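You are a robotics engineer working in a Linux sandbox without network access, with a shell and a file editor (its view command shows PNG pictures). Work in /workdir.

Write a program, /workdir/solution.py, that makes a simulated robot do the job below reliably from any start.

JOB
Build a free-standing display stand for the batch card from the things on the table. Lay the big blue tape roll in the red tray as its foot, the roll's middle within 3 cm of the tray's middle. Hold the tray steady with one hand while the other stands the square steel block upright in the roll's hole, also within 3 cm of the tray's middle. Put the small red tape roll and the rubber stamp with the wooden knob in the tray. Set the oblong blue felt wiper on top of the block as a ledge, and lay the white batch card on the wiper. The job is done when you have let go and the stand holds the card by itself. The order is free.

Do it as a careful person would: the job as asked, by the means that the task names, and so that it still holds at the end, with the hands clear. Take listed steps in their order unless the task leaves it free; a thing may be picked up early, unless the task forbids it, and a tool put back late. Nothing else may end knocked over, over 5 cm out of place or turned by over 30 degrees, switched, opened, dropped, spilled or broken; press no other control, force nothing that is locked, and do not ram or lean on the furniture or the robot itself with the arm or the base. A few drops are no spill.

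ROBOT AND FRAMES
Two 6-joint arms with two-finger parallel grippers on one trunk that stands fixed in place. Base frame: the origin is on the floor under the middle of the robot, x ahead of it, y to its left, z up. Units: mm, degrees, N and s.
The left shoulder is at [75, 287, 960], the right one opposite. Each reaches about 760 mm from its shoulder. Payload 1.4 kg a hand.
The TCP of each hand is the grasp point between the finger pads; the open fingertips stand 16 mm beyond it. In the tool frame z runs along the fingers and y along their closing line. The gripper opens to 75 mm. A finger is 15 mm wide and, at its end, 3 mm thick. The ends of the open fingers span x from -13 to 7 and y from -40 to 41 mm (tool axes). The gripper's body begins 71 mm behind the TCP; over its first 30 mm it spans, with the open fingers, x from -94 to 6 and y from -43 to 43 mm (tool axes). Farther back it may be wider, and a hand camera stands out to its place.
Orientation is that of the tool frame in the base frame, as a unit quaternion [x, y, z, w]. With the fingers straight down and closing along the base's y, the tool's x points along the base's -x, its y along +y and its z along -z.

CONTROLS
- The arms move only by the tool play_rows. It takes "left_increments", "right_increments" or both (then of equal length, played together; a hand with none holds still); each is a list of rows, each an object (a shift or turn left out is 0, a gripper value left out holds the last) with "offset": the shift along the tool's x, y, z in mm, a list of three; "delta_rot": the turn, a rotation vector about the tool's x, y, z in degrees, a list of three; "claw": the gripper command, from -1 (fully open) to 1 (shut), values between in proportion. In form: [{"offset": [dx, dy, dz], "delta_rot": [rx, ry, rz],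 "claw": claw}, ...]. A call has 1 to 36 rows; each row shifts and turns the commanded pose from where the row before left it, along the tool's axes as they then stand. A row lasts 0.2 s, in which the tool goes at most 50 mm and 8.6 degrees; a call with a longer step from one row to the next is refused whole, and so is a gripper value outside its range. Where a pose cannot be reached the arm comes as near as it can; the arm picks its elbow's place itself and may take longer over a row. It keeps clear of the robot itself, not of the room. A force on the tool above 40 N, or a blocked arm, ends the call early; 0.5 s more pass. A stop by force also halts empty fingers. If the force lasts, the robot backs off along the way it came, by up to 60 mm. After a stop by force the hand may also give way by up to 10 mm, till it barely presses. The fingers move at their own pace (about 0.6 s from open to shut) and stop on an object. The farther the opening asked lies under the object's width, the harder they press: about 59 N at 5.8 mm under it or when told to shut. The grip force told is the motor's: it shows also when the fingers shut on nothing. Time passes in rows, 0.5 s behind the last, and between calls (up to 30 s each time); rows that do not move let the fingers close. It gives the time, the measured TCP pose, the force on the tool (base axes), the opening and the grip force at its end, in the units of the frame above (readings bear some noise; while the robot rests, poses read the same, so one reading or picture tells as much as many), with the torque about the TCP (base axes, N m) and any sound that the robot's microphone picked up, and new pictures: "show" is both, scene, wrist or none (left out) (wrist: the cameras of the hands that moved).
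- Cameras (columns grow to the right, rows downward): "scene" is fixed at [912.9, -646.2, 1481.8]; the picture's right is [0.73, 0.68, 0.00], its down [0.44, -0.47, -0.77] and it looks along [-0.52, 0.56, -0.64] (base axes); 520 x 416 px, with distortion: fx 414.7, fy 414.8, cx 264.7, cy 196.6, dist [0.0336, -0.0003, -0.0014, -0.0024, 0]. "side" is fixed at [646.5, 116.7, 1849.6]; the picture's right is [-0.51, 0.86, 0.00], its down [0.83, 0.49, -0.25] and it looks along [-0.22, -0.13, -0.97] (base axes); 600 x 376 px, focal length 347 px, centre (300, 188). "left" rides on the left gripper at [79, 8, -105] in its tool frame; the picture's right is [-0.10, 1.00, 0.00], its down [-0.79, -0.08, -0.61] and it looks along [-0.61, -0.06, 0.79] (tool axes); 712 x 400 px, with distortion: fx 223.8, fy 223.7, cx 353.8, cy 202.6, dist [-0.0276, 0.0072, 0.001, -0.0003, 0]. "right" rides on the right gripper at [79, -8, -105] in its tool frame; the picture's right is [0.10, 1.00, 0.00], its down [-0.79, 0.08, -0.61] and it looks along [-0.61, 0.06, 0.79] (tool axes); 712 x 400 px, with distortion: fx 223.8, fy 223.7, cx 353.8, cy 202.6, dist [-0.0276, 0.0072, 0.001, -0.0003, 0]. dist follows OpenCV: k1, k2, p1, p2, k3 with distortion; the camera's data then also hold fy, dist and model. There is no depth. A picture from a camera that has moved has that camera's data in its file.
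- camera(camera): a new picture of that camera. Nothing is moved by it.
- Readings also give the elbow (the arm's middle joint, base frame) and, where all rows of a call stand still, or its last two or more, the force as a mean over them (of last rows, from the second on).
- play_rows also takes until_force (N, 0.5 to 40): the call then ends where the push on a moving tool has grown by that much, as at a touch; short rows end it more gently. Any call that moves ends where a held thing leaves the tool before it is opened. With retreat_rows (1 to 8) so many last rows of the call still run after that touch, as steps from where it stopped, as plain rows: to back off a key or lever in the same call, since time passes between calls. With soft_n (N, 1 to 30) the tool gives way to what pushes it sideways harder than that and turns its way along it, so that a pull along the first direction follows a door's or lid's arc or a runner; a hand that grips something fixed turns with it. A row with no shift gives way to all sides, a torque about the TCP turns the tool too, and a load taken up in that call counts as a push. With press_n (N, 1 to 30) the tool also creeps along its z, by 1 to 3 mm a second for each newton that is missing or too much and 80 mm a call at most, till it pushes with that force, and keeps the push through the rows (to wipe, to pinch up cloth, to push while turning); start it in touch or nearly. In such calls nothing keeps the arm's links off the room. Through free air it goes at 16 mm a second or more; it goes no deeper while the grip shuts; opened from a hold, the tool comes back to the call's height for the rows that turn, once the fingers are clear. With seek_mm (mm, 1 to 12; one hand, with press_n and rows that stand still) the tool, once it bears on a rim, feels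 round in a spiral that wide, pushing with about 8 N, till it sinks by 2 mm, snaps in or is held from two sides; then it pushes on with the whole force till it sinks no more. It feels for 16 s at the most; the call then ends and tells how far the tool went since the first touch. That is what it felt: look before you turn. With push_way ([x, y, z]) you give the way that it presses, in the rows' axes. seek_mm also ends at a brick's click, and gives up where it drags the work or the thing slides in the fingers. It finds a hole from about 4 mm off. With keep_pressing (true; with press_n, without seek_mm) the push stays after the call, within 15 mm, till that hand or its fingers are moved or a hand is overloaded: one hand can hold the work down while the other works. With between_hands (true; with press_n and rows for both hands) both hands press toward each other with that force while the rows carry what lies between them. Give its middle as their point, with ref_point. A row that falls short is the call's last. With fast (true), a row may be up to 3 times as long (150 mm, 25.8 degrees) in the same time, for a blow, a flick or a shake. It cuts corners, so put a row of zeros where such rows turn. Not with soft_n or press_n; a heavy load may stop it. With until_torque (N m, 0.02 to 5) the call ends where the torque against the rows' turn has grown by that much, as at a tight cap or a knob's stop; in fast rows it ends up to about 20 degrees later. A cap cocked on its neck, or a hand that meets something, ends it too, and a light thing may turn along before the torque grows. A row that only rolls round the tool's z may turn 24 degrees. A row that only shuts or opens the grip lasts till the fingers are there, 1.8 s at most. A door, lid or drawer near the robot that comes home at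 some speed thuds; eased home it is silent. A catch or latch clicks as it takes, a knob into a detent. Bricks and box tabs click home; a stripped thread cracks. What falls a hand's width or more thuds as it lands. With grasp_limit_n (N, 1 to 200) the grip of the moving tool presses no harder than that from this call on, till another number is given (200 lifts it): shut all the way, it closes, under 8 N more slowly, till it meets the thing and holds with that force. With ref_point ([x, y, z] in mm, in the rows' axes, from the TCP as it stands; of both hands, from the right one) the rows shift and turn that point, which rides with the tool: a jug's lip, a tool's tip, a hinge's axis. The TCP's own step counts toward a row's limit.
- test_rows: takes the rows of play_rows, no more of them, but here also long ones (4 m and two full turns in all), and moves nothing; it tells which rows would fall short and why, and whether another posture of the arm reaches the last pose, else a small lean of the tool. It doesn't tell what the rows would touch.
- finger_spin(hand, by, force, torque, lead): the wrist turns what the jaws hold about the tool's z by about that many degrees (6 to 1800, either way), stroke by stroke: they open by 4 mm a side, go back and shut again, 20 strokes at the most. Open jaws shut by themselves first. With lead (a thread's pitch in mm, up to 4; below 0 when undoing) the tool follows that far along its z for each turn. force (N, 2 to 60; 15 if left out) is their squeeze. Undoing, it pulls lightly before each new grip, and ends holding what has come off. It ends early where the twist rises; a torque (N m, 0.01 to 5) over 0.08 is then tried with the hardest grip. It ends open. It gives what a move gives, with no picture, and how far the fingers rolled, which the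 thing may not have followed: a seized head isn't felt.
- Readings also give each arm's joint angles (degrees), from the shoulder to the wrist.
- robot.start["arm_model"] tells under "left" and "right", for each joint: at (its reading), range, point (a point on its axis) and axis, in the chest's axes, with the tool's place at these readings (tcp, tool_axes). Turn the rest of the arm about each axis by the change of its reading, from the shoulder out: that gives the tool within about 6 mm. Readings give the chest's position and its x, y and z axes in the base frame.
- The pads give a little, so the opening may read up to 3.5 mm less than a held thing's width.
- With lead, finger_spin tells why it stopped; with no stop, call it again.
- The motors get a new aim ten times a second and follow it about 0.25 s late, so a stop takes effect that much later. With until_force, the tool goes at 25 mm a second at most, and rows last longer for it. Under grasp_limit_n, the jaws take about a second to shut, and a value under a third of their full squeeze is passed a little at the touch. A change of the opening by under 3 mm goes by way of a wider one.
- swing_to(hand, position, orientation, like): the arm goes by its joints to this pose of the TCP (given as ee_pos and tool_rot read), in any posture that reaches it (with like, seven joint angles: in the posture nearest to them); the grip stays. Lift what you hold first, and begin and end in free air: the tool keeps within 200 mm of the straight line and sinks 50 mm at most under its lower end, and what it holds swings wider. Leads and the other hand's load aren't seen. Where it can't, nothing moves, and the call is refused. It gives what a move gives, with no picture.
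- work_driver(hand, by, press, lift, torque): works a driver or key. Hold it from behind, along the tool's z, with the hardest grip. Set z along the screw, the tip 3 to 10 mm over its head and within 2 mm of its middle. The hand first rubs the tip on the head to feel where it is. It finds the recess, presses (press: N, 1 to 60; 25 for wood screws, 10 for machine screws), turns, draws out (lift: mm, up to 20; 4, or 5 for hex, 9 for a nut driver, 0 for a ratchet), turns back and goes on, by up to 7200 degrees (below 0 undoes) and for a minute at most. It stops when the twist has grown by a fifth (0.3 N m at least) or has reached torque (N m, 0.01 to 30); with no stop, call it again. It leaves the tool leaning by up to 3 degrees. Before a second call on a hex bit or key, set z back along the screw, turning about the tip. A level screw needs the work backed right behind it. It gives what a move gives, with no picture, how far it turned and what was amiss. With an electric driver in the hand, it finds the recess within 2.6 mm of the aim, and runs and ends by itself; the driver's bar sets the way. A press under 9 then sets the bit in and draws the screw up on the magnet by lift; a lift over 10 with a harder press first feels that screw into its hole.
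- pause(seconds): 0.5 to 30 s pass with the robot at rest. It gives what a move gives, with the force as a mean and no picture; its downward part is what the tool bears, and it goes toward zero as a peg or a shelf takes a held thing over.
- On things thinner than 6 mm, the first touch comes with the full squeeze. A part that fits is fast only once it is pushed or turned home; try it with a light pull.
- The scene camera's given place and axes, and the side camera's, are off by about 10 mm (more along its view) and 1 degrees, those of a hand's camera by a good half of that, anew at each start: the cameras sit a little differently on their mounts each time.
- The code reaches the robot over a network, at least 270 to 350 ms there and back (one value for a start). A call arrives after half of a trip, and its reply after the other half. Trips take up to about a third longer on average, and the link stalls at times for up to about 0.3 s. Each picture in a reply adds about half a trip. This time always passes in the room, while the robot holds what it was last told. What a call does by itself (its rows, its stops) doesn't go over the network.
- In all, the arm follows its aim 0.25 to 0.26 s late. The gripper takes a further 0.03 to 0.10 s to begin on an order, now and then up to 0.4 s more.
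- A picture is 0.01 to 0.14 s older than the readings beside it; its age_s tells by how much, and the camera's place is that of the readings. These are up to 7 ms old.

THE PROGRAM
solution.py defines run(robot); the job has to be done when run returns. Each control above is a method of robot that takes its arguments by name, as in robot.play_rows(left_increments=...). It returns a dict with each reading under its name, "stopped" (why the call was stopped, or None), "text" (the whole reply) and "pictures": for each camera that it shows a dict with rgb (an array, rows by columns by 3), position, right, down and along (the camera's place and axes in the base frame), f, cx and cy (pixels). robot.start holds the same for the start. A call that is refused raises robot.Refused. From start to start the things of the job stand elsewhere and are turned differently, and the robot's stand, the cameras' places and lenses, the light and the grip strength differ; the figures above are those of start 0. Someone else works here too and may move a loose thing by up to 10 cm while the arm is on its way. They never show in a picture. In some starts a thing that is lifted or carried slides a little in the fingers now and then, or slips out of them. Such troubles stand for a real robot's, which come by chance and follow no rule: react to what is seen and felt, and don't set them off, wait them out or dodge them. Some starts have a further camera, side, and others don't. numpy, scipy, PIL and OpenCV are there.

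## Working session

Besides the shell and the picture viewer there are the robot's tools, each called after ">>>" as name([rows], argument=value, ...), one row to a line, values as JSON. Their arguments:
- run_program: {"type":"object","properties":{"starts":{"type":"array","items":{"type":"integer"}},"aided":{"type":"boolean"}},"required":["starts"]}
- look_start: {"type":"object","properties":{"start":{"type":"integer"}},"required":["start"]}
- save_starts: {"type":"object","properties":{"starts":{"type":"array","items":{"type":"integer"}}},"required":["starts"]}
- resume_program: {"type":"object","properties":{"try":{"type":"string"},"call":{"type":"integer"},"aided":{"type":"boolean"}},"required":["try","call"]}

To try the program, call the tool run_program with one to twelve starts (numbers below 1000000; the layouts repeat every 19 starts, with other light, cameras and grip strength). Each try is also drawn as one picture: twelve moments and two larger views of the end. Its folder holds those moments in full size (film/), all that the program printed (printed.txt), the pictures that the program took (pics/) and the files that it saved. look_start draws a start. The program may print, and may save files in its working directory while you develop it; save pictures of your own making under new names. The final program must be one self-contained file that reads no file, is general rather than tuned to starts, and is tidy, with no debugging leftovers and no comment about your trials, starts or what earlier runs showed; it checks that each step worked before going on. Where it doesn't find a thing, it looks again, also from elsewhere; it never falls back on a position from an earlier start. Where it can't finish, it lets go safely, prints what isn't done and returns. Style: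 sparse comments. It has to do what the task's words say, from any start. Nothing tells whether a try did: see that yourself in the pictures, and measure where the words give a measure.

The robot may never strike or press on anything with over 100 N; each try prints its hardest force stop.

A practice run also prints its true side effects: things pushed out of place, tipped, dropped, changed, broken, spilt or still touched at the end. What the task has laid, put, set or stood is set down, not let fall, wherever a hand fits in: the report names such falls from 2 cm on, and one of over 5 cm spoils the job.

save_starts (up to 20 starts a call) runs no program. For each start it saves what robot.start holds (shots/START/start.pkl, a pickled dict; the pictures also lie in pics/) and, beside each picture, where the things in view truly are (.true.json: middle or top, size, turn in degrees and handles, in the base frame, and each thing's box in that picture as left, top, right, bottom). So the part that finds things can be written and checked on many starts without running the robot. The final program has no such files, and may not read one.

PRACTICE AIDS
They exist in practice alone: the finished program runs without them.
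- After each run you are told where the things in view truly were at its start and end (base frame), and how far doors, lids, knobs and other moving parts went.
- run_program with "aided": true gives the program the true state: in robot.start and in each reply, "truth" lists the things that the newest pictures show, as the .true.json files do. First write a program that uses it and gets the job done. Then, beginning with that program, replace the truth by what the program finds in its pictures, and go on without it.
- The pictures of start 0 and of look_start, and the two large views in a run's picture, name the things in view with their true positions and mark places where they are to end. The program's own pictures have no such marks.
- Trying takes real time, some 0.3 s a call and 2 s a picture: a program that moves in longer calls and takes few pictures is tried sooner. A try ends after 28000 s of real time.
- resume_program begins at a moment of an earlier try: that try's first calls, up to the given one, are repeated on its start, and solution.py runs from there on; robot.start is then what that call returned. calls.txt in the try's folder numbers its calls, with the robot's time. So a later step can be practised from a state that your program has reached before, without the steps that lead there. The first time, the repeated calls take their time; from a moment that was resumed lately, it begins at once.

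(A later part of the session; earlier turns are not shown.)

```bash
cd /workdir && cat src/b_vision.py
```

```text
# Pictures.

HUES = {'red': (-23, -15, 8, 18), 'blue': (190, 200, 290, 335), 'wood': (0, 14, 39, 46), 'green': (95, 110, 160, 175)}


class View:
    def __init__(self, camera, picture):
        self.camera = camera
        self.image = np.asarray(picture['rgb'], np.float32)
        self.focal = np.array([picture['f'], picture.get('fy', picture['f'])])
        self.centre = np.array([picture['cx'], picture['cy']])
        self.distortion = picture.get('dist', np.zeros(5))
        self.pose = np.eye(4)
        self.free = np.pad(np.ones(np.array(self.image.shape[:2]) - 8, np.float32), 4)
        pixels = self.image[::4, ::4].reshape(-1, 3)
        low, high = pixels.min(1), pixels.max(1)
        grey = np.vstack([pixels[(low > 50) & (high < 240) & (low > 0.55 * high)], np.ones((50, 3))])
        self.white = 255 * np.median(grey / grey.mean(1, keepdims=True), 0)
        self.maps = {}

    def project(self, points):
        x, y, z = np.moveaxis((points - self.pose[:3, 3]) @ self.pose[:3, :3], -1, 0)
        x, y = (np.where(z > 10, np.clip(v / np.maximum(z, 10), -2.5, 2.5), 2.5) for v in (x, y))
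        k1, k2, p1, p2, k3 = self.distortion
        r = x * x + y * y
        gain = 1 + r * (k1 + r * (k2 + r * k3)) + 2 * (p1 * y + p2 * x)
        return np.stack([x * gain + p2 * r, y * gain + p1 * r], -1) * self.focal + self.centre

    def trace(self, points, steps):
        """Pixels, outward normals and lengths of pieces of outline."""
        pixels = self.project(points)
        along = (self.project(points + steps * 0.01) - pixels) * 100
        length = np.minimum(norm(along, axis=1), 8) * (sample(self.free, pixels) > 0.99)
        return pixels, unit(along[:, ::-1] * [-1, 1]), length

    def cover(self, spheres):
        spheres = spheres[(spheres[:, :3] - self.pose[:3, 3]) @ self.pose[:3, 2] > 15]
        if len(spheres):
            angles = np.arange(8) * np.pi / 4
            ring = np.c_[np.cos(angles), np.sin(angles)] @ self.pose[:3, :2].T
            pixels = self.project(spheres[:, None, :3] + (spheres[:, None, 3:] + 2) * ring)
            cv2.fillConvexPoly(self.free, cv2.convexHull(pixels.reshape(-1, 2).round().astype(np.int32)), 0)

    def likeness(self, colour, rgb):
        hue, saturation, value = cv2.split(cv2.cvtColor((rgb / self.white).astype(np.float32), cv2.COLOR_RGB2HSV))
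        if colour == 'dark':
            return ramp(value, 0.36, 0.26)
        if colour == 'white':
            return ramp(value, 0.5, 0.7) * ramp(saturation, 0.36, 0.26)
        a, b, c, d = HUES[colour]
        hue = (hue - a) % 360 + a
        return ramp(hue, a, b) * ramp(hue, d, c) * ramp(saturation, 0.24, 0.4) * ramp(value, 0.03, 0.09)

    def map(self, colour, blur=0):
        """How much each pixel looks like the colour; for steel, the direction of its edge (angle doubled)."""
        if (colour, blur) not in self.maps:
            if blur:
                result = cv2.GaussianBlur(self.map(colour), (0, 0), blur)
            elif colour == 'steel':
                smooth = cv2.GaussianBlur(self.image, (0, 0), 0.7)
                gx, gy = (cv2.Sobel(smooth, -1, *order, scale=1 / 8) for order in ((1, 0), (0, 1)))
                xx, yy, xy = (cv2.GaussianBlur(g.mean(2), (0, 0), 0.8) for g in (gx * gx, gy * gy, gx * gy))
                floor = 4 + 0.25 * cv2.GaussianBlur(xx + yy, (0, 0), 2.5)
                result = np.dstack([xx - yy, 2 * xy]) / (xx + yy + floor)[..., None]
            else:
                result = self.likeness(colour, self.image)
            self.maps[colour, blur] = result
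        return self.maps[colour, blur]

    def support(self, colour, pixels, normals, blur=0):
        """How much the picture looks like such a thing's outline there, up to 1."""
        step = normals * (1.5 + blur)
        if colour in HUES:
            return sample(self.map(colour, blur), pixels - step) - sample(self.map(colour, blur), pixels + step)
        field = sample(self.map('steel', blur), pixels)
        x, y = np.moveaxis(normals, -1, 0)
        along = field[..., 0] * (x * x - y * y) + field[..., 1] * 2 * x * y
        askew = np.abs(field[..., 1] * (x * x - y * y) - field[..., 0] * 2 * x * y)
        edge = np.maximum(along - 0.5 * askew, -0.25) * (1.35 + 0.3 * blur)
        return edge if colour == 'steel' else edge * sample(self.map(colour, blur), pixels - 1.5 * step)

    def nearest_edges(self, colour, pixels, normals, reach):
        """How far along each normal the outline lies, and where there is one."""
        offsets = np.arange(-reach - 3, reach + 3.1, 0.5)
        line = pixels[:, None] + normals[:, None] * offsets[:, None]
        sideways = (normals[:, ::-1] * [-1, 1])[:, None]
        spread = (-1, 0, 1) if colour in HUES else (-2.4, -1.2, 0, 1.2, 2.4)
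        profile = np.mean([sample(self.image, line + k * sideways) for k in spread], 0)
        change = norm(profile[:, 7:-5] - profile[:, 5:-7], axis=2)
        score = np.sqrt(change)
        if colour != 'steel':
            like = self.likeness(colour, profile)
            inside, outside = like[:, :-12] + like[:, 2:-10], like[:, 12:] + like[:, 10:-2]
            score *= np.maximum(inside - outside, 0) if colour in HUES else inside / 2
        peak = (change[:, 1:-1] >= change[:, 2:]) & (change[:, 1:-1] > change[:, :-2])
        score, offsets = score[:, 1:-1] * peak, offsets[7:-7]
        row, best = np.arange(len(score)), (score * np.exp(-0.5 * (offsets / reach)**2)).argmax(1)
        a, b, c = (change[row, best + k] for k in range(3))
        return offsets[best] + np.clip(0.25 * (c - a) / (np.abs(2 * b - a - c) + 1e-6), -0.3, 0.3), score[row, best] > 2


def ramp(values, zero, one):
    return np.clip((values - zero) / (one - zero), 0, 1)


def sample(image, pixels):
    flat = pixels.reshape(-1, 2).astype(np.float32)
    table = np.pad(flat, ((0, 256 - len(flat) % 256), (0, 0))).reshape(-1, 256, 2)
    values = cv2.remap(image, table, None, cv2.INTER_LINEAR, borderMode=cv2.BORDER_REPLICATE)
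    return values.reshape((-1,) + image.shape[2:])[:len(flat)].reshape(pixels.shape[:-1] + image.shape[2:])


class Fit:
    """A shape's outline laid on a picture, starting from a pose with a known spread."""

    def __init__(self, world, view, name, frame, spread):
        self.world, self.view, self.name, self.frame = world, view, name, frame
        self.colour = SHAPES[name].colour
        self.spread = spread + np.diag(MODEL_ERROR**2)
        self.twist = np.zeros(6)
        self.quality = self.surprise = 0.0
        self.in_view = self.outline()
        if self.in_view:
            self.refine(self.search())

    def outline(self):
        frame = nudged(self.frame, self.twist)
        points, self.pixels, self.normals, self.length, self.share = self.world.outline(self.view, self.name, frame)
        if len(points) < 10 or self.length.sum() < 20 or self.share < 0.15:
            return False
        levers = points - frame[:3, 3]
        moves = [np.cross(axis, levers) * DEG for axis in np.eye(3)] + list(np.eye(3))
        self.flow = np.stack([self.view.project(points + 0.01 * move) - self.pixels for move in moves], -1) * 100
        self.slopes = np.einsum('ni,nij->nj', self.normals, self.flow)
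        return True

    def search(self):
        root = np.linalg.cholesky(self.spread)
        play = np.sqrt(((self.slopes @ root)**2).sum(1).mean())
        draws = np.random.default_rng(0).normal(size=(1500, 6)) * np.linspace(0, 1, 1500)[:, None]**0.25
        scale, best = 1.5, np.zeros(6)
        while scale * play > 2.5:
            tries = best + scale * draws
            few = slice(None, None, 1 + len(self.pixels) // 70)
            pixels = self.pixels[few] + np.tensordot(tries @ root.T - self.twist, self.flow[few], (1, 2))
            support = self.view.support(self.colour, pixels, self.normals[few], min(int(scale * play / 7), 5))
            best = tries[np.argmax(np.average(support, 1, self.length[few]) - 0.003 * (tries**2).sum(1))]
            self.twist = root @ best
            if not self.outline():
                break
            scale *= 0.4
        return play

    def refine(self, play):
        stiffness = inv(self.spread)
        for reach in (10, 6, 4, 3, 3) if play > 6 and self.colour in HUES else (4, 3, 3):
            if not self.outline():
                return
            offsets, found = self.view.nearest_edges(self.colour, self.pixels, self.normals, reach)
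            aims = offsets + self.slopes @ self.twist
            trust = found * self.length / (2 + self.length.sum() / 150)
            for tolerance in (reach / 2, reach / 3, reach / 4):
                weights = trust / (1 + ((aims - self.slopes @ self.twist) / tolerance)**2)**2
                # Blur and glare may swell or shrink the whole outline.
                weighted = (self.slopes - weights @ self.slopes / (weights.sum() + 10)).T * weights
                self.information, self.evidence = weighted @ self.slopes, weighted @ aims
                self.twist = solve(stiffness + self.information, self.evidence)
        close = found & (np.abs(aims - self.slopes @ self.twist) < 1 + 0.5 * np.abs(self.flow[..., 3:]).max((1, 2)))
        support = self.view.support(self.colour, self.pixels + self.normals * offsets[:, None], self.normals)
        self.good = close * ramp(support, 0.1, 0.4)
        self.quality = np.average(self.good, weights=self.length)
        self.surprise = self.twist @ stiffness @ self.twist


# What is known of the room.

MODEL_ERROR = np.array([0.2, 0.2, 0.2, 0.5, 0.5, 0.5])
ON_TABLE = np.array([0, 0, 0.8, 1, 1, 0])
FALLEN = np.array([0.8, 0.8, 0.8, 1, 1, 0.6])
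IN_HAND = np.array([0.6, 1, 0.6, 0.6, 0.3, 0.6])
JOINT_PLAY = np.array([0.25, 0.2, 0.25, 0.35, 0.35, 0.35])
BENCH = (330, 800, -680, 600)
FALLEN_RESTS = ((0, 0), (0, 25), (25, 0), (54, 0), (68, 0), (90, 0), (90, 25))


def freedom(name, fallen):
    return FALLEN if fallen else ON_TABLE * [1, 1, len(SHAPES[name].yaws) > 1, 1, 1, 1]


class World:
    """A Kalman filter over the things' poses and the errors of the cameras and arms."""

    def __init__(self, start):
        self.value, self.parent, self.slot, self.last = {}, {}, {}, {}
        self.covariance = np.zeros((0, 0))
        self.joints = {hand: read_joints(start, hand) for hand in SIDE}
        self.gap = {hand: start[hand + '_finger_gap'] for hand in SIDE}
        self.load = dict.fromkeys(SIDE, 0.0)
        self.mount = {hand: inv(read_pose(start, hand)) @ camera_pose(start['pictures'][hand]) for hand in SIDE}
        self.views, self.seen, self.missed, self.fallen = [], set(), set(), set()
        for hand in SIDE:
            self.add_arm(hand)
            self.put(hand + ' camera', self.mount[hand], [0.35, 0.35, 0.35, 5, 3, 5], hand)
            self.put(hand + ' fingers', np.eye(4), np.zeros(6), hand)

    def add_arm(self, hand):
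        self.put(hand + ' base', shift(300, 300 * SIDE[hand], 960), [0.3, 0.3, 0.3, 8, 8, 8])
        self.put(hand + ' offsets', np.zeros(6), [0.6, 1, 1.7, 3, 1.5, 2.3])
        self.put(hand + ' play', np.zeros(6), JOINT_PLAY)
        self.put(hand + ' give', np.zeros(6), np.full(6, 0.15))
        self.put(hand, np.eye(4), [0.2, 0.2, 0.2, 5, 5, 5], hand + ' wrist')
        # The joints' offsets turn the hand much more than they shift it.
        frames = links(hand, [0, 30, 80, 50, 0, 0])
        mix = np.eye(len(self.covariance))
        mix[self.slot[hand + ' base'], self.slot[hand + ' offsets']][3:] = -joint_twists(frames, frames[-1][:3, 3]).T[3:]
        self.covariance = mix @ self.covariance @ mix.T

    def put(self, name, value, sigma, parent=None):
        if name not in self.slot:
            self.slot[name] = slice(len(self.covariance), len(self.covariance) + 6)
            self.covariance = np.pad(self.covariance, (0, 6))
        self.value[name], self.parent[name] = value, parent
        self.covariance[self.slot[name]] = self.covariance[:, self.slot[name]] = 0
        self.loosen(name, sigma)
        self.frames = {}

    def loosen(self, name, sigma):
        self.covariance[self.slot[name], self.slot[name]] += np.diag(np.square(sigma))

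    def freedom(self, name):
        return IN_HAND if self.parent.get(name) else freedom(name, name in self.fallen)

    def forget(self, name):
        self.last[name] = self.frame(name)
        del self.value[name], self.parent[name]
        self.frames = {}

    def solids(self):
        return [name for name in SHAPES if name in self.value and SHAPES[name].parts]

    def distance(self, points, names):
        nearest = np.full(points.shape[:-1], 999.0)
        for name in names:
            local = apply(inv(self.frame(name)), points)
            for part in SHAPES[name].parts:
                nearest = np.minimum(nearest, part.distance(local))
        return nearest

    def in_tray(self, points):
        return (np.abs(apply(inv(self.frame('tray')), points)) < SHAPES['tray'].parts[0].half)[..., :2].all(-1)

    def joint_errors(self, hand, q):
        give = self.value[hand + ' give'] * sag(hand, q) * self.load[hand] if self.load[hand] else 0
        return self.value[hand + ' offsets'] + self.value[hand + ' play'] + give

    def base(self, hand):
        return self.value[hand + ' base'] @ shift(-300, -300 * SIDE[hand], -960)

    def links(self, hand, q):
        """Where the links and the tool truly are when the joints read q."""
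        frames = [self.base(hand) @ frame for frame in links(hand, q + self.joint_errors(hand, q))]
        return frames[:6] + [frames[6] @ self.value[hand]]

    def joints_for(self, hand, tool):
        q = joints_for(hand, inv(self.base(hand)) @ tool @ inv(self.value[hand]))
        return q - self.joint_errors(hand, q)

    def spheres(self, hand, frames=None, gap=None):
        frames = frames or self.links(hand, self.joints[hand])
        return [placed(frames[link], group) for link, group in arm_pieces(hand, gap or self.gap[hand])]

    def frame(self, name):
        if name is None:
            return np.eye(4)
        if name not in self.frames:
            self.frames[name] = (self.links(name, self.joints[name])[6] if name in SIDE
                                 else self.frame(self.parent[name]) @ self.value[name])
        return self.frames[name]

    def jacobian(self, name, point):
        """How a frame turns, and shifts at the point, with each number of the state."""
        result = np.zeros((6, len(self.covariance)))
        while name:
            frame = self.frame(name)
            axes = frame[:3, :3] @ self.value[name][:3, :3].T
            result[:, self.slot[name]] = np.block([[axes, 0 * axes],
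                                                   [np.cross(axes.T, point - frame[:3, 3]).T * DEG, axes]])
            if name in SIDE:
                twists = joint_twists(self.links(name, self.joints[name]), point).T
                result[:, self.slot[name + ' offsets']] = result[:, self.slot[name + ' play']] = twists
                result[:, self.slot[name + ' give']] = twists * sag(name, self.joints[name]) * self.load[name]
            name = name + ' base' if name in SIDE else self.parent[name]
        return result

    def sense(self, reply):
        for hand in SIDE:
            self.gap[hand] = reply[hand + '_finger_gap']
            self.track(hand, read_pose(reply, hand))

    def track(self, hand, tool):
        q, play = joints_for(hand, tool), hand + ' play'
        kept = np.exp(-np.abs(q - self.joints[hand]).max() / 25)
        self.value[play] = self.value[play] * kept
        self.covariance[self.slot[play]] *= kept
        self.covariance[:, self.slot[play]] *= kept
        self.loosen(play, JOINT_PLAY * np.sqrt(1 - kept**2))
        self.joints[hand], self.frames = q, {}

    def outline(self, view, name, frame):
        shape, eye = SHAPES[name], view.pose[None, :3, 3]
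        _, points, steps, rim = shape.outline(apply(inv(frame), eye))
        points, sizes = apply(frame, points), norm(steps, axis=1)
        pixels, normals, length = view.trace(points, steps @ frame[:3, :3].T)
        shown = length > 0
        behind = points + unit(points - eye) * 300 * rim[:, None]
        for other in {name, *self.solids()} if shape.parts and shown.any() else ():
            back = inv(frame if other == name else self.frame(other))
            ends = apply(back, behind if SHAPES[other].colour == shape.colour else points)
            for part in SHAPES[other].parts[:1 if other == name == 'machine' else None]:
                if part.coloured or other != name:
                    shown &= ~part.hides(apply(back, eye)[0], ends)
        return points[shown], pixels[shown], normals[shown], length[shown], sizes[shown].sum() / (sizes.sum() + 1e-9)

    def observe(self, view, name):
        camera, frame = view.camera + ' camera', self.frame(name)
        view.pose = self.frame(camera)
        relative = self.jacobian(name, frame[:3, 3]) - self.jacobian(camera, frame[:3, 3])
        fit = Fit(self, view, name, frame, relative @ self.covariance @ relative.T)
        if not fit.in_view:
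            return
        if name in THINGS and (fit.quality < 0.7 or fit.surprise > 20):
            sigma = 12 * self.freedom(name)
            slack = relative[:, self.slot[name]] * sigma
            moved = Fit(self, view, name, frame, fit.spread + slack @ slack.T)
            clear = moved.share > 0.35 and moved.length.sum() > (60 if fit.colour in HUES else 200)
            better = moved.quality > fit.quality + (0.2 if fit.surprise < 20 else -0.05)
            if clear and better and moved.quality > 0.65 and moved.surprise < 20:
                self.loosen(name, sigma)
                fit = moved
        if fit.quality > 0.5 and fit.surprise < 30:
            self.absorb(relative, fit)
            view.pose = self.frame(camera)
            self.seen.add((name, view.camera))
        elif fit.share > 0.4 and (fit.quality < 0.4 or fit.surprise > 30):
            self.missed.add(name)
        return fit

    def absorb(self, relative, fit):
        cross = self.covariance @ relative.T
        gain = cross @ inv(np.eye(6) + fit.information @ (relative @ cross + np.diag(MODEL_ERROR**2)))
        change = gain @ fit.evidence
        self.covariance -= gain @ fit.information @ cross.T
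        self.covariance = (self.covariance + self.covariance.T) / 2
        for name, value in self.value.items():
            step = change[self.slot[name]]
            self.value[name] = value + step if value.ndim == 1 else nudged(value, step)
        self.frames = {}

    def look(self, pictures):
        self.seen, self.missed = set(), set()
        self.views = [View(camera, picture) for camera, picture in pictures.items()]
        for hand in SIDE.keys() & pictures.keys():
            self.track(hand, camera_pose(pictures[hand]) @ inv(self.mount[hand]))
        known = [name for name in THINGS if name in self.value]
        for name in known:
            self.loosen(name, self.freedom(name) * (1 if self.parent[name] in SIDE else 0.3))
        for view in self.views:
            if view.camera + ' camera' not in self.value:
                self.put(view.camera + ' camera', camera_pose(pictures[view.camera]), [0.7, 0.7, 0.7, 9, 9, 10])
            if self.gap.get(view.camera, 0) > 74:
                self.observe(view, view.camera + ' fingers')
            view.pose = self.frame(view.camera + ' camera')
            for hand in SIDE:
                for group in self.spheres(hand)[:3 if hand == view.camera else None]:
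                    view.cover(group)
            for name in known:
                self.observe(view, name)

    def candidates(self, name, views, rest, region):
        """The poses in the region at which the views look most like the thing."""
        shape = SHAPES[name]
        yaws = shape.yaws if rest[2, 2] > 0.99 else range(0, 360, 12)
        x, y = grid(np.arange(*region[:2], 5.0), np.arange(*region[2:], 5.0))
        spots = np.c_[x, y, np.full(len(x), TABLE)]
        if name != 'tray' and 'tray' in self.value:
            spots[:, 2] += TRAY_FLOOR * self.in_tray(spots)
        middle = apply(rest, np.array([[0, 0, shape.height / 2]]))
        spots = spots[self.distance(spots + middle, set(self.solids()) - {name}) > 8]
        if shape.colour != 'steel':
            probes = shape.edges[::len(shape.edges) // 16, :3]
            like = sum(weight * sample(v.map(shape.colour, 1) * v.free,
                                       v.project(apply(rest, probes * [size, size, 1]) + spots[:, None])).mean(1)
                       for v in views for size, weight in ((0.7, 1), (1.8, -0.8 * (shape.colour in HUES))))
            spots = spots[np.argsort(-like)[:1500 if shape.colour in HUES else 8000]]
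        scores = np.zeros((len(yaws), len(spots)))
        for view in views:
            near = np.nonzero(np.abs(view.project(spots + rest[:3, 3]) / view.centre - 1).max(1) < 1.2)[0]
            for k, yaw in enumerate(yaws):
                frame = turn(z=yaw) @ rest
                which, points, steps, _ = shape.outline(apply(inv(frame), view.pose[:3, 3] - spots[near]), 3)
                pixels, normals, length = view.trace(apply(frame, points) + spots[near][which], steps @ frame[:3, :3].T)
                support = view.support(shape.colour, pixels, normals, 1)
                scores[k, near] += (np.bincount(which, support * length, len(near))
                                    / (np.bincount(which, length, len(near)) + 15))
        best, found = scores.max(0), []
        for _ in range(6):
            i = best.argmax()
            found.append(shift(*spots[i]) @ turn(z=yaws[scores[:, i].argmax()]) @ rest)
            best[norm(spots - spots[i], axis=1) < 20] = -np.inf
        return found

    def judge(self, name, views, frame, doubt):
        """How strongly the views speak for the thing being about there, and its best pose."""
        spread = np.diag(np.square(np.maximum(doubt, [0, 0, 0, 0, 0, doubt[3] / 2]) + 0.3))
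        fits = [fit for fit in (Fit(self, view, name, frame, spread) for view in views) if fit.in_view]
        votes = [(fit.quality - 0.45) * fit.share * min(fit.length.sum() / 100, 2)**0.5 for fit in fits]
        twist = fits[np.argmax(votes)].twist * (doubt > 0) if fits else np.zeros(6)
        return sum(votes), nudged(frame, twist)

    def find(self, name, views):
        """Searches the views for the thing, unless they show it where it is known to be."""
        known = None
        if name in self.value:
            known = self.judge(name, views, self.frame(name), 2 * self.freedom(name))[0]
            if known > 0.3:
                return
            self.last[name] = self.frame(name)
        searches = [((0, SHAPES['tub'].height * (name == 'card')), BENCH, False)]
        if name in self.last:
            region = np.repeat(self.last[name][:2, 3], 2) + [-150, 150, -150, 150]
            searches += [(rest, region, True) for rest in FALLEN_RESTS]
        found = []
        for rest, region, fallen in searches:
            for frame in self.candidates(name, views, SHAPES[name].resting(*rest), region):
                vote, frame = self.judge(name, views, frame, (6 if self.solids() else 18) * freedom(name, fallen))
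                found.append((vote * (0.85 if fallen else 1), frame, fallen))
        vote, frame, fallen = max(found, key=lambda result: result[0])
        if vote > (0.15 if known is None else max(known, 0) + 0.3):
            self.lay(name, frame, 10, fallen)
            for view in self.views:
                self.observe(view, name)
        elif known is not None and known < -0.3:
            self.forget(name)

    def lay(self, name, frame, doubt, fallen=False):
        self.put(name, frame, doubt * freedom(name, fallen))
        self.fallen = self.fallen | {name} if fallen else self.fallen - {name}


def camera_pose(picture):
    frame = shift(*picture['position'])
    frame[:3, :3] = Rotation.from_matrix(np.array([picture[k] for k in ('right', 'down', 'along')]).T).as_matrix()
    return frame
```

```bash
cd /workdir && cat src/c_arm.py src/d_plan.py
```

```text
# Moving an arm.

OPEN = 75.0
HEAVY = 5.0
FRICTION = np.array([0.18, 0, 0.48, 0.35, 0.3, 0.28])


class Trouble(Exception):
    """A step did not go as planned."""


class Arm:
    """Steers one arm by its joints, leading them by their friction and by their sag under a load."""

    def __init__(self, robot, world, hand):
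        self.robot, self.world, self.hand = robot, world, hand
        self.command, self.command_known = read_pose(robot.start, hand), True
        self.posture = list(robot.start[hand + '_joint angles'])
        self.held = self.around = self.partner = None
        self.settle()

    def settle(self):
        self.aim, self.heading, self.bias = self.world.joints[self.hand], np.zeros(6), np.zeros(6)

    def tool(self):
        return self.world.links(self.hand, self.aim)[6]

    def slipped(self):
        return self.held and self.world.gap[self.hand] < HANDLING[self.held].width[0] / 2

    def check(self, reply):
        self.world.sense(reply)
        self.posture = list(reply[self.hand + '_joint angles'])
        if reply['stopped']:
            for arm in (self, self.partner):
                arm.command, arm.command_known = read_pose(reply, arm.hand), False
                arm.settle()
            raise Trouble(reply['stopped'])
        if self.slipped():
            self.settle()
            raise Trouble(f'the {self.held} has left the fingers')

    def play(self, rows, **options):
        for first in range(0, len(rows), 36):
            self.check(self.robot.play_rows(**{self.hand + '_increments': rows[first:first + 36]}, **options))

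    def glide(self, commands, gap=None):
        rows = []
        for command in commands:
            offset, rotation = step_between(self.command, command)
            count = int(max(norm(offset) / 48, norm(rotation) / 8.4)) + 1
            for _ in range(count):
                rows.append({'offset': (offset / count).tolist(), 'delta_rot': (rotation / count).tolist()})
                self.command = self.command @ pose(np.r_[rotation, offset] / count)
        if gap:
            rows[0]['claw'] = 1 - 2 * gap / OPEN
        self.play(rows + [{}] * (4 if gap else 1))

    def swing(self, command):
        try:
            reply = self.robot.swing_to(hand=self.hand, position=command[:3, 3].tolist(), like=self.posture,
                                        orientation=Rotation.from_matrix(command[:3, :3]).as_quat().tolist())
        except self.robot.Refused:
            return self.glide([command])
        self.command, self.command_known = command, True
        self.check(reply)

    def command_for(self, q, load):
        give = sag(self.hand, q)
        friction = FRICTION + np.abs(give) * [0, 2.1 + 0.1 * load, 0.05 * load, 0, 0, 0]
        q = q + self.heading * friction + self.bias - load * give
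        return links(self.hand, np.clip(q, JOINT_LOW - [0, 0, 5, 0, 0, 0], JOINT_HIGH))[6]

    def follow(self, path, load=None, gap=None, touching=False):
        before = self.world.load[self.hand]
        load = before if load is None else load
        commands = []
        for k, q in enumerate(path):
            travel = q - self.aim
            self.heading = np.clip(self.heading + travel / 0.12, -1, 1)
            memory = 60 if load > HEAVY else 8
            self.bias *= 1 - 1 / (len(path) - k) if load < before else np.exp(-np.abs(travel) / memory)
            commands.append(self.command_for(q, before + (load - before) * (k + 1) / len(path)))
            self.aim = q
        self.world.load[self.hand] = load
        if max(before, load) > HEAVY:
            # Rows count an arm that hangs far under its command as blocked; short swings do not.
            for command in commands[::-3][::-1]:
                self.swing(command)
        else:
            self.glide(commands, gap)
            if not self.command_known:
                self.swing(commands[-1])
        if not touching:
            self.bias += self.aim - self.world.joints[self.hand]
            self.aim = self.world.joints[self.hand]

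    def through(self, corners, speed=35, **options):
        """Goes smoothly through joint positions, at so many mm a row."""
        corners = np.vstack([self.aim, corners])
        tools = links(self.hand, corners)[6]
        distance, angle = apart(tools[:-1], tools[1:])
        marks = np.r_[0, np.cumsum(np.maximum(distance, 6 * angle) + 1e-6)]
        count = int(1.5 * marks[-1] / speed) + 3
        eased = marks[-1] * (1 - np.cos(np.linspace(0, np.pi, count + 1)[1:])) / 2
        self.follow(np.array([np.interp(eased, marks, joint) for joint in corners.T]).T, **options)

    def move(self, tool, speed=15, **options):
        """Goes straight to a true pose of the tool."""
        offset, rotation = step_between(self.tool(), tool)
        corners = self.world.joints_for(self.hand, self.tool() @ pose(np.linspace(0, np.r_[rotation, offset], 6)[1:]))
        self.through(np.clip(corners, JOINT_LOW, JOINT_HIGH), speed, **options)

    def bear(self, load):
        count = int(abs(load - self.world.load[self.hand])) + 1
        self.follow([self.aim] * count, load=load, touching=True)

    def lift(self):
        self.bear(HANDLING[self.held].weight)
        self.move(shift(z=35) @ self.tool(), 10)

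    def lower(self, tool):
        self.move(shift(z=-1) @ tool, 5, touching=True)
        self.bear(0.0)

    def set_gap(self, gap, force=200):
        self.held = None
        self.play([{'claw': 1 - 2 * gap / OPEN}, {}, {}], grasp_limit_n=force)


# Choosing grips, places and ways.

class Handling:
    def __init__(self, support, level, width, opening, weight, force=200):
        self.support, self.level, self.width = support, level, width
        self.opening, self.weight, self.force = opening, weight, force


HANDLING = {
    'blue roll': Handling('tray', TRAY_FLOOR, (12, 24), 48, 1.3),
    'block': Handling('blue roll', 0, (36, 43), OPEN, 11.2),
    'red roll': Handling('tray', TRAY_FLOOR, (57, 65), OPEN, 0.4, 30),
    'stamp': Handling('tray', TRAY_FLOOR, (26, 35), OPEN, 0.5, 30),
    'wiper': Handling('block', 91, (19, 28), 60, 0.6),
    'card': Handling('wiper', 42, (0.6, 9), 27, 0.1, 15),
    'tray': Handling(None, 0, (0.6, 9), 36, 0, 30),
}
STEPS = ('blue roll', 'block', 'red roll', 'stamp', 'wiper', 'card')
TILTS = np.r_[-10, 0, 10, 20:50:5, 48, 51, 55:80:5]
IMPOSSIBLE = 100


def pinch(x, y, z, yaw, tilt, bite):
    """Fingers closing level on a point, which lies `bite` beyond the TCP."""
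    return shift(x, y, z) @ turn(z=yaw) @ turn(y=180 - tilt) @ shift(z=-bite)


def grips(name):
    """Tool poses in the thing's frame before and after shutting, and their cost."""
    if name == 'card':
        side, slant, dip, roll = grid([-1, 1], np.arange(-50, 51, 10), [15, 19, 24], [-90, 90])
        corner = turn(z=180 + 31 * side) @ shift(66 - np.abs(slant) / 8, 0, 0.8) @ turn(z=180 + slant)
        return (shift(z=2) @ corner @ turn(y=90 + dip) @ turn(z=roll), corner @ turn(y=90) @ turn(z=roll),
                (slant / 50)**2 + (dip - 15) / 10)
    side, bite, tilt = grid([-47, 47] if name == 'blue roll' else [0],
                            {'blue roll': [3], 'red roll': [8], 'stamp': [2], 'wiper': [4], 'block': [0, 8]}[name],
                            np.r_[-70:-10:10, TILTS] if name in ('block', 'stamp') else TILTS)
    height = {'blue roll': 19.5, 'red roll': np.interp(tilt, [30, 55], [14.5, 20]), 'stamp': 62, 'wiper': 32,
              'block': np.interp(tilt, [55, 75], [70, 76])}[name]
    tools = pinch(0, side, height, 0, tilt, bite)
    return tools, tools, ((tilt - 20) / 40)**2 + 2 * (bite > bite.min())


def symmetries(name):
    turns = turn(z=np.arange(0, 360, {'wiper': 180, 'card': 180, 'block': 90}.get(name, 10)))
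    if name in ('block', 'blue roll', 'red roll'):
        return np.vstack([turns, shift(z=SHAPES[name].height) @ turn(x=180) @ turns])
    return turns


def backed(tool, distance, name):
    """The tool drawn back from a grip: along the fingers, and upward unless they lie around the card."""
    result = tool.copy()
    result[..., :3, 3] += distance * unit([0, 0, name != 'card'] - tool[..., :3, 2])
    return result


def penalty(share):
    """The cost of having only this share of the wanted margin."""
    return 4 * np.clip(1 - share, 0, 5)**2 + 30 * np.clip(0.3 - share, 0, 2)


class Planner:
    def __init__(self, world, hand, other_joints=()):
        self.world, self.hand = world, hand
        self.held = [name for name in world.solids() if world.parent[name] == hand]
        other = OTHER[hand]
        self.other = np.vstack([group[::2] for q in list(other_joints) or [world.joints[other]]
                                for group in world.spheres(other, world.links(other, q))])

    def strain(self, tools):
        q = self.world.joints_for(self.hand, tools)
        margin = np.minimum(q - JOINT_LOW, JOINT_HIGH - q) / [20, 20, 30, 10, 20, 15]
        return ((3 * np.maximum(1 - margin, 0)**2 + IMPOSSIBLE * (margin < 0)).sum(-1)
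                + 0.5 * (q[..., 4] / 90)**2 + 0.3 * (q[..., 5] / 90)**2)

    def crowding(self, q, gap, target=None, room=1.0):
        """The cost of what the arm, and what it holds, come near at these joint positions."""
        world, frames = self.world, self.world.links(self.hand, q)
        groups = world.spheres(self.hand, frames, gap)
        fingers, body = np.concatenate(groups[:2], -2), np.concatenate(groups[2:-1], -2)
        names = set(world.solids()) - set(self.held)
        checks = [(fingers, names - {target}, 10, 7), (body, names, 18, 0)]
        checks += [(placed(shift(z=12 * (room == 1)) @ frames[6] @ world.value[name], SHAPES[name].spheres), names, 10, 0)
                   for name in self.held]
        cost = 0
        for spheres, obstacles, margin, allowance in checks:
            centres, radii = spheres[..., :3], spheres[..., 3]
            cost += penalty((world.distance(centres, obstacles) - radii).min(-1) / (margin * room))
            cost += penalty((centres[..., 2] - radii - TABLE + allowance).min(-1) / (margin * room))
            few = spheres[..., ::3 if spheres is not body else 1, :]
            gaps = (cdist(few[..., :3].reshape(-1, 3), self.other[:, :3]) - self.other[:, 3]).min(1)
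            cost += penalty((gaps.reshape(few.shape[:-1]) - few[..., 3]).min(-1) / 60)
        return cost

    def access(self, tools, name):
        return sum(weight * self.crowding(self.world.joints_for(self.hand, backed(tools, distance, name)),
                                          HANDLING[name].opening, name)
                   for distance, weight in ((0, 1), (25, 0.6), (60, 0.4)))

    def reach(self, tools, name):
        return (self.strain(tools) + np.minimum(self.strain(shift(z=40) @ tools), 12)
                + self.strain(backed(tools, 50, name)) / 2)

    def best(self, tools, cost, name):
        """The number and the cost of the best of these tool poses."""
        bound = cost + self.reach(tools, name)
        order = np.argsort(bound)[:6000]
        choice, least = order[0], IMPOSSIBLE
        for batch in np.array_split(order, len(order) // 300 + 1):
            if bound[batch[0]] < least:
                total = bound[batch] + self.access(tools[batch], name)
                if total.min() < least:
                    choice, least = batch[total.argmin()], total.min()
        return choice, least

    def places(self, name, support):
        """Where the thing may go, in its support's frame (with none: aside on the bench), and each place's cost."""
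        world, others = self.world, set(self.world.solids()) - {name}
        spots, cost = np.zeros((1, 3)), np.zeros(1)
        if support is None:
            spots = np.stack(grid(world.frame('tray')[0, 3] + [-30, 10, 50], np.arange(-450, 451, 30), [TABLE]), 1)
            spots = spots[~world.in_tray(spots)]
            cost = penalty((world.distance(spots + [0, 0, 25], others) - 55) / 40)
            cost += norm(spots - world.frame(name)[:3, 3], axis=1) / 300
        elif name == 'blue roll':
            spots = np.stack(grid([-6, 0, 6], [-6, 0, 6], [0]), 1)
            cost = norm(spots, axis=1) / 5
        elif support == 'tray':
            spots = np.stack(grid(np.arange(-120, 121, 12), np.arange(-52, 53, 13), [0]), 1)
            room = world.distance(apply(world.frame('tray'), spots + [0, 0, 15]), others) - 34
            keep = np.argsort(-room)[:50]
            spots, cost = spots[keep], penalty(room[keep] / 14)
        spots = spots + [0, 0, HANDLING[name].level if support else 0]
        spot, yaw = grid(np.arange(len(spots)), np.arange(0, 360, 10 if len(spots) > 9 else 5))
        return shift(*spots[spot].T) @ turn(z=yaw), cost[spot]

    def transfer(self, name, support):
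        """The best grip for taking the thing and setting it down: cost, tool before and after shutting, at the end."""
        before, after, cost = grips(name)
        takes = symmetries(name) @ before[:, None]
        tools = self.world.frame(name) @ takes
        cost = cost[:, None] + self.reach(tools, name)
        within = cost < IMPOSSIBLE
        if within.any():
            cost[within] += self.access(tools[within], name)
        places, place_cost = self.places(name, support)
        ends = (self.world.frame(support) @ places @ after[:, None]).reshape(-1, 4, 4)
        choice, least = self.best(ends, (cost.min(1)[:, None] + place_cost).ravel(), name)
        grip = choice // len(places)
        return least, takes[grip, cost[grip].argmin()], after[grip], ends[choice]

    def place(self, name, support):
        places, cost = self.places(name, support)
        choice, least = self.best(self.world.frame(support) @ places @ inv(self.world.value[name]), cost, name)
        if least >= IMPOSSIBLE:
            raise Trouble(f'there is no way to set the {name} down')
        return places[choice]

    def tray_grip(self):
        spots = [(x, 98 * s, 0) for s in (-1, 1) for x in range(-120, 121, 30)]
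        spots += [(163 * s, y, 90) for s in (-1, 1) for y in range(-60, 61, 30)]
        spot, flip, tilt = grid(np.arange(len(spots)), [0, 180], TILTS)
        x, y, yaw = np.array(spots)[spot].T
        tools = pinch(x, y, 38, yaw + flip, tilt, 4)
        choice, least = self.best(self.world.frame('tray') @ tools, ((tilt - 20) / 40)**2, 'tray')
        return least, tools[choice]

    def lookout(self, name):
        yaw, tilt, distance = grid(np.arange(-90, 91, 10), [45, 55, 65], [120, 150])
        tools = pinch(*self.world.frame(name)[:3, 3] + [0, 0, 40], yaw, tilt, distance) @ shift(-26)
        choice, least = self.best(tools, np.abs(tilt - 55) / 10 + distance / 60, name)
        return least, tools[choice]

    def route(self, start, tool, gap):
        """Joint positions that lead to a tool pose, rising and drawing in as far as the things between need."""
        end = np.clip(self.world.joints_for(self.hand, tool), JOINT_LOW, JOINT_HIGH)
        rises = [a * np.array([0, -1, 0, 1, 0, 0]) + b * np.array([0, -0.8, 1, -0.2, 0, 0])
                 for a, b in zip((0, 2.5, 5, 8, 12, 18, 26, 0, 5, 10, 16), (0, 0, 0, 0, 0, 0, 0, 12, 12, 15, 30))]
        routes = np.clip([[start, start + a, end + b, end] for a in rises for b in rises], JOINT_LOW, JOINT_HIGH - 2)
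        paths = np.concatenate([np.linspace(routes[:, k], routes[:, k + 1], count, axis=1)
                                for k, count in enumerate((4, 20, 4))], 1)
        points = links(self.hand, paths)[6][..., :3, 3]
        lengths = norm(np.diff(points, axis=1), axis=2)
        crowding = self.crowding(paths, gap, room=2.5)
        if self.held:
            crowding += (points[..., 2] - TABLE) / 100
        cost = (lengths * (1 + crowding[:, 1:] + crowding[:, :-1])).sum(1) + 100 * crowding.max(1)
        return np.vstack([routes[cost.argmin(), 1:3], end])
```

```bash
cd /workdir && cat src/e_job.py; cat dev/sub.py dev/suffix.py dev/drop.py
```

```text
# The job.

PARK = (260, 400, 1010, 0, 10)
SURVEY = ((400, 170, 1000, -15, 10), (460, 330, 985, 0, 12), (400, 470, 990, 5, 10))
DETOUR = 20
MOST_ATTEMPTS = 10


def station(hand, x, y, z, yaw, tilt):
    return pinch(x, y * SIDE[hand], z, yaw * SIDE[hand], tilt, 0)


class Job:
    def __init__(self, robot):
        self.robot = robot
        self.world = World(robot.start)
        self.arms = {hand: Arm(robot, self.world, hand) for hand in SIDE}
        for hand, arm in self.arms.items():
            arm.partner = self.arms[OTHER[hand]]
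        self.fixed = [camera for camera in robot.start['pictures'] if camera not in SIDE]
        self.origin, self.dropped, self.surveys = {}, set(), 0

    def look(self, *cameras):
        self.world.look({camera: self.robot.camera(camera=camera)['pictures'][camera] for camera in cameras})
        return self.world.views

    def sees(self, name):
        return any(seen == name for seen, _ in self.world.seen)

    def confirm(self, name, *cameras):
        self.look(*cameras)
        if name and not self.sees(name):
            missed = self.world.missed
            self.look(*(camera for camera in (*self.fixed, *SIDE) if camera not in cameras))
            if not self.sees(name) and name in missed | self.world.missed:
                raise Trouble(f'the {name} is not seen where it was')

    def travel(self, hand, tool, gap=None):
        arm = self.arms[hand]
        arm.through(Planner(self.world, hand).route(arm.aim, tool, gap), 22 if arm.held else 40, gap=gap)

    def park(self, hand):
        if apart(self.world.frame(hand), station(hand, *PARK))[0] > 60:
            self.travel(hand, station(hand, *PARK))

    def survey(self):
        """Looks over the bench, from other places each time, and finds what is not where it was."""
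        world, views = self.world, []
        sidestep = 45 * np.array([np.sin(-2 * self.surveys), np.sin(-self.surveys), 0, 0, 0])
        self.surveys += 1
        for hand in SIDE:
            for spot in SURVEY:
                self.travel(hand, station(hand, *spot + sidestep), OPEN)
                views += self.look(hand)
            self.park(hand)
        views += self.look(*self.fixed)
        covered = {HANDLING[name].support for name in ('wiper', 'card') if self.in_place(name) and self.sees(name)}
        for name in THINGS:
            if name not in covered:
                world.find(name, views)
        if 'card' in world.value and 'card' not in world.fallen and not self.in_place('card'):
            world.lay('tub', world.frame('card') @ shift(z=-SHAPES['tub'].height), 0)

    def close_in(self, hand, name, target, across, upward, watchers=()):
        """Moves and looks until the tool is at target(), which goes with the named thing."""
        for _ in range(5):
            aimed = target()
            self.arms[hand].move(aimed)
            self.confirm(name, hand, *watchers)
            miss = norm((self.world.frame(hand) - target())[:3, 3] / [across, across, upward])
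            if miss < 1 and apart(self.world.frame(hand), target())[1] < across:
                return
            if apart(aimed, target())[0] > 15:
                raise Trouble(f'the {name} has moved')
        if miss > 2:
            raise Trouble(f'the {hand} hand does not get to its place')

    def grasp(self, hand, name, grip):
        world, arm, handling = self.world, self.arms[hand], HANDLING[name]
        planned = world.frame(name) @ grip
        self.travel(hand, backed(planned, 70, name), handling.opening)
        self.confirm(name, hand)
        distance, angle = apart(planned, world.frame(name) @ grip)
        if distance > 20 or angle > 10:
            raise Trouble(f'the {name} has moved')
        arm.around = name
        for distance, tolerance in ((32, 4), (0, 2.5)):
            self.close_in(hand, name, lambda: backed(world.frame(name) @ grip, distance, name), tolerance, tolerance)
        arm.set_gap(0, handling.force)
        if not handling.width[0] < world.gap[hand] < handling.width[1]:
            raise Trouble(f'the fingers missed the {name}')
        arm.held = name

    def let_go(self, hand):
        arm = self.arms[hand]
        arm.set_gap(HANDLING[arm.around].opening)
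        arm.move(backed(arm.tool(), 65, arm.around), 12)
        arm.around = None

    def pick(self, hand, name, before, after):
        world, arm = self.world, self.arms[hand]
        self.grasp(hand, name, before)
        world.put(name, inv(after), 3 * IN_HAND, hand)
        self.origin[name] = world.frame(name)
        arm.lift()
        self.look(hand)

    def set_down(self, hand, name, support):
        world, arm = self.world, self.arms[hand]
        place = Planner(world, hand).place(name, support)
        watchers = [OTHER[hand]] if name == 'card' else []

        def above(height):
            return shift(z=height) @ world.frame(support) @ place @ inv(world.value[name])

        self.travel(hand, above(48))
        self.confirm(support, hand, *watchers)
        for height, across, upward in ((36, 3, 10), (8, 2.2, 7)):
            self.close_in(hand, support, lambda: above(height), across, upward, watchers)
        arm.lower(above(0))
        if (world.frame(hand) - above(0))[2, 3] > 12:
            raise Trouble(f'the {name} does not go down to its place')
        world.lay(name, world.frame(support) @ place, 3)
        self.dropped.discard(name)
        self.let_go(hand)
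        self.confirm(name, *self.fixed, hand, *watchers)

    def put_back(self, hand):
        arm, name = self.arms[hand], self.arms[hand].held
        tool = self.origin[name] @ inv(self.world.value[name])
        arm.lift()
        self.travel(hand, shift(z=40) @ tool)
        arm.move(shift(z=10) @ tool)
        arm.lower(tool)
        self.world.forget(name)
        self.let_go(hand)

    def plan(self, name, support):
        """The cheapest way: cost, hand, its grip before and after shutting, and the other hand's part."""
        world, plans = self.world, []
        parked = {hand: joints_for(hand, station(hand, *PARK)) for hand in SIDE}
        for hand in SIDE:
            cost, before, after, end = Planner(world, hand, [parked[OTHER[hand]]]).transfer(name, support)
            busy = world.joints_for(hand, np.array([world.frame(name) @ before, end, shift(z=60) @ end]))
            helper, extra, part = Planner(world, OTHER[hand], [parked[hand], *busy]), 0, None
            if support == 'blue roll':
                extra, part = helper.tray_grip()
            if support == 'wiper':
                extra, part = helper.lookout(support)
            plans.append((cost + extra, hand, before, after, part))
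        return min(plans, key=lambda plan: plan[0])

    def transfer(self, name, support):
        cost, hand, before, after, part = self.plan(name, support)
        if cost >= IMPOSSIBLE:
            print(f'There is no way to take the {name}.')
            return
        other = OTHER[hand]
        self.park(other)
        if support == 'blue roll':
            self.park(hand)
            self.grasp(other, 'tray', part)
            self.world.loosen('tray', 2 * ON_TABLE)
        if support == 'wiper':
            self.park(hand)
            self.travel(other, part, OPEN)
            self.confirm(support, other)
        self.pick(hand, name, before, after)
        self.set_down(hand, name, support)
        if support == 'blue roll':
            self.let_go(other)

    def uncover(self, name):
        for upper in STEPS:
            if HANDLING[upper].support == name and self.in_place(upper):
                self.uncover(upper)
                self.transfer(upper, None)

    def bring(self, name):
        support = HANDLING[name].support
        self.uncover(name)
        cost = self.plan(name, support)[0]
        if cost > DETOUR and cost > DETOUR + self.plan(name, None)[0]:
            self.transfer(name, None)
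        self.transfer(name, support)

    def free_hands(self):
        for hand, arm in sorted(self.arms.items(), key=lambda item: item[1].around == 'tray'):
            if arm.around and arm.held in (None, 'tray'):
                self.let_go(hand)
            elif arm.slipped():
                self.world.forget(arm.held)
                self.dropped.add(arm.held)
                arm.held, arm.around, self.world.load[hand] = None, None, 0.0
            elif arm.held:
                self.put_back(hand)
        for hand in SIDE:
            self.park(hand)

    def in_place(self, name):
        world, handling = self.world, HANDLING[name]
        if name in self.dropped or not {name, handling.support, 'tray'} <= world.value.keys() or world.parent[name]:
            return False
        frame = inv(world.frame(handling.support)) @ world.frame(name)
        if frame[2, 2] < 0.99 or abs(frame[2, 3] - handling.level) > 8:
            return False
        if name in ('red roll', 'stamp'):
            return world.in_tray(world.frame(name)[:3, 3]).all()
        return norm(frame[:2, 3]) < 17

    def unfinished(self):
        return [name for name in STEPS if not self.in_place(name)]

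    def build(self):
        self.survey()
        missing = [name for name in THINGS if name not in self.world.value]
        if missing and (self.surveys < 3 or 'tray' in missing):
            raise Trouble('not found: ' + ', '.join(missing))
        for name in STEPS:
            unfinished = self.unfinished()
            if name in unfinished and name not in missing and HANDLING[name].support not in unfinished:
                self.bring(name)
        self.free_hands()
        if self.unfinished():
            raise Trouble('not in place: ' + ', '.join(self.unfinished()))
        self.confirm('card', *self.fixed)

    def run(self):
        world = self.world
        world.look(self.robot.start['pictures'])
        for name in THINGS[:5]:
            world.find(name, [view for view in world.views if view.camera in self.fixed])
        for attempt in range(MOST_ATTEMPTS + 3):
            try:
                if attempt:
                    self.free_hands()
                if attempt >= MOST_ATTEMPTS:
                    break
                self.build()
                print('The stand holds the card.')
                return
            except Trouble as trouble:
                print('Trouble:', trouble)
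        print('Not done:', ', '.join(self.unfinished() or ['card']))


def run(robot):
    Job(robot).run()
def sub(f,a,b):
    f='/workdir/src/'+{'a':'a_geometry','b':'b_vision','c':'c_arm','d':'d_plan','e':'e_job'}[f]+'.py' if len(f)==1 else f
    s=open(f).read(); assert s.count(a)==1,(f,a,s.count(a)); open(f,'w').write(s.replace(a,b))
def cut(f,a,b,new):
    f='/workdir/src/'+{'a':'a_geometry','b':'b_vision','c':'c_arm','d':'d_plan','e':'e_job'}[f]+'.py' if len(f)==1 else f
    s=open(f).read(); assert s.count(a)==1,(a,s.count(a)); i=s.index(a); j=s.index(b,i) if b else len(s); open(f,'w').write(s[:i]+new+s[j:])


# ---- development logging
import pickle, time, copy, traceback, builtins, os
_T={}; _REC=[]; _N=[0]
MOST_ATTEMPTS=5
def note(*a):
    with open('log.txt','a') as f: builtins.print(*a,file=f)
def print(*a): note('PRINT',*a); builtins.print(*a)
class _Rob:
    def __init__(s,r): s.r=r; s.start=r.start; s.Refused=r.Refused; s.n=0; s.tr(r.start)
    def tr(s,r):
        if r.get('truth'): _T.update({t['name']:t for t in r['truth'] if t['name'] in NAMES})
    def __getattr__(s,k):
        def f(**kw):
            s.n+=1
            if k!='camera': _T.clear()
            try: r=getattr(s.r,k)(**kw)
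            except s.Refused as e: note('REFUSED',k,e); raise
            if k=='camera': s.tr(r)
            hs=[h for h in SIDE if h+'_increments' in kw or kw.get('hand')==h]
            odd=[l for l in r['text'].split('\n') if not l.startswith(('time','left_','right_','chest','left joints allow','right joints allow','stops so far','stopped in'))]
            for h in hs:
                a=_J.arms[h]; q=read_joints(r,h)
                note('#%d t%.1f %s %s'%(s.n,r['time'],h,len(kw[h+'_increments']) if k=='play_rows' else 'swing'),'pos',np.array(r[h+'_ee_pos']).round().astype(int),'q',q.round().astype(int),'lag',(a.aim-q).round(1),'mm',links(h,q)[6][:3,3]-links(h,a.aim)[6][:3,3],'F',np.array(r[h+'_force']).round().astype(int),'gap',r[h+'_finger_gap'],r[h+'_grip_force'])
                _REC.append(dict(n=s.n,h=h,q=q,aim=a.aim.copy(),cmd=joints_for(h,a.command),head=a.heading.copy(),load=_J.world.load[h],held=a.held,bias=a.bias.copy(),k=k,t=r['time']))
            if (odd and k!='camera') or r.get('stopped'): note('  ODD #%d'%s.n,k,r.get('stopped'),odd)
            return r
        return f
_obs=World.observe; _look=World.look; _find=World.find; _judge=World.judge; _Q=[]; _V=[]
def _o(w,v,m):
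    f=_obs(w,v,m)
    if f: _Q.append('%s:%s %.2f/%d/%d%s'%(v.camera[:2],m[:5],f.quality,f.length.sum(),f.surprise,'' if (m,v.camera) in w.seen else '!'))
    return f
def _l(w,pics):
    _Q.clear(); _N[0]+=1
    st={k:copy.deepcopy(v) for k,v in w.__dict__.items() if k not in('views',)}
    pickle.dump(dict(state=st,pics={c:dict(p,rgb=cv2.imencode('.png',p['rgb'])[1]) for c,p in pics.items()},truth=dict(_T)),open('look%03d.pkl'%_N[0],'wb'))
    _look(w,pics); note('  L%d'%_N[0],' '.join(_Q))
    if _T: note('     err',fmt(errs(w,_T.values())))
    for v in w.views: cv2.imwrite('L%03d_%s.jpg'%(_N[0],v.camera),overlay(w,v))
def _j(w,*a):
    r=_judge(w,*a); _V.append(r); return r
def _f(w,m,*a,**k):
    t=time.process_time(); _V.clear(); known=m in w.value; r=_find(w,m,*a,**k)
    note('FIND',m,'was %.2f'%_V[0][0] if known else 'new',[(round(float(s),2),f[:3,3].round().astype(int).tolist(),round(np.degrees(np.arccos(min(f[2,2],1))))) for s,f in sorted(_V[known:],key=lambda r:-r[0])[:4]],'%.1fs'%(time.process_time()-t)); return r
World.observe=_o; World.look=_l; World.find=_f; World.judge=_j
def _wrap(cls,k,show=None):
    g=getattr(cls,k)
    def f(s,*a,**kw):
        t=time.process_time()
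        if not show: note('>>',k,[x for x in a if isinstance(x,(str,int,float))])
        r=g(s,*a,**kw)
        if show: note('  ..',k,show(s,a,r),'%.1fs'%(time.process_time()-t))
        return r
    setattr(cls,k,f)
for _k in [k for k,v in vars(Job).items() if callable(v) and k not in('__init__','look','travel','sees','rests','close_in','in_place','holds','unfinished','confirm','park','plan','uncover','bring')]: _wrap(Job,_k)
_wrap(Job,'close_in',lambda s,a,r:np.r_[step_between(a[2](),s.world.frame(a[0]))])
_wrap(Planner,'best',lambda s,a,r:(s.hand,a[2],round(float(r[1]),1),'tilt %.0f'%np.degrees(np.arccos(-a[0][r[0]][2,2])),s.world.joints_for(s.hand,a[0][r[0]]).round().astype(int).tolist()))
def run(robot):
    global _J
    _J=Job(_Rob(robot))
    try: _J.run()
    except Exception: note(traceback.format_exc()); raise
    finally:
        pickle.dump(_REC,open('rec.pkl','wb')); note('END cpu',time.process_time())
        for h in SIDE: note(h,'offsets',_J.world.value[h+' offsets'],'give',_J.world.value[h+' give'].round(2).tolist())


# ---- development only: open the hand on the way, to practise the recovery
_DROPS=['block']*6+['stamp']*3+['wiper','wiper','blue roll','blue roll','red roll']
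class _Dropper:
    def __init__(s,r):
        s.r=r; s.start=dict(r.start,pictures={c:p for c,p in r.start['pictures'].items() if c!='side'}); s.Refused=r.Refused
        s.rng=np.random.default_rng(int(abs(sum(r.start['pictures']['scene']['position']))*10)+_SEED)
        s.thing=s.rng.choice(_DROPS); s.share=s.rng.uniform(0.1,1); s.done=False; s.armed=False
        note('DROP planned',s.thing,s.share)
    def __getattr__(s,k): return getattr(s.r,k)
_follow=Arm.follow; _travel=Job.travel
def _tr(J,hand,tool,gap=None):
    D=J.robot.r; D.armed=not D.done and J.arms[hand].held==D.thing
    return _travel(J,hand,tool,gap)
def _fo(a,path,**kw):
    D=a.robot.r
    if not D.armed: return _follow(a,path,**kw)
    D.armed=False; D.done=True
    _follow(a,path[:max(1,int(len(path)*D.share))],**kw)
    print('DROP',a.held,a.world.frame(a.held)[:3,3].round())
    a.robot.play_rows(**{a.hand+'_increments':[{'claw':-1},{},{},{}]})
    a.check(dict(a.robot.play_rows(**{a.hand+'_increments':[{'claw':1},{},{}]}),stopped='let fall on purpose'))
Arm.follow=_fo; Job.travel=_tr
_run=run
def run(robot): _run(_Dropper(robot))
```

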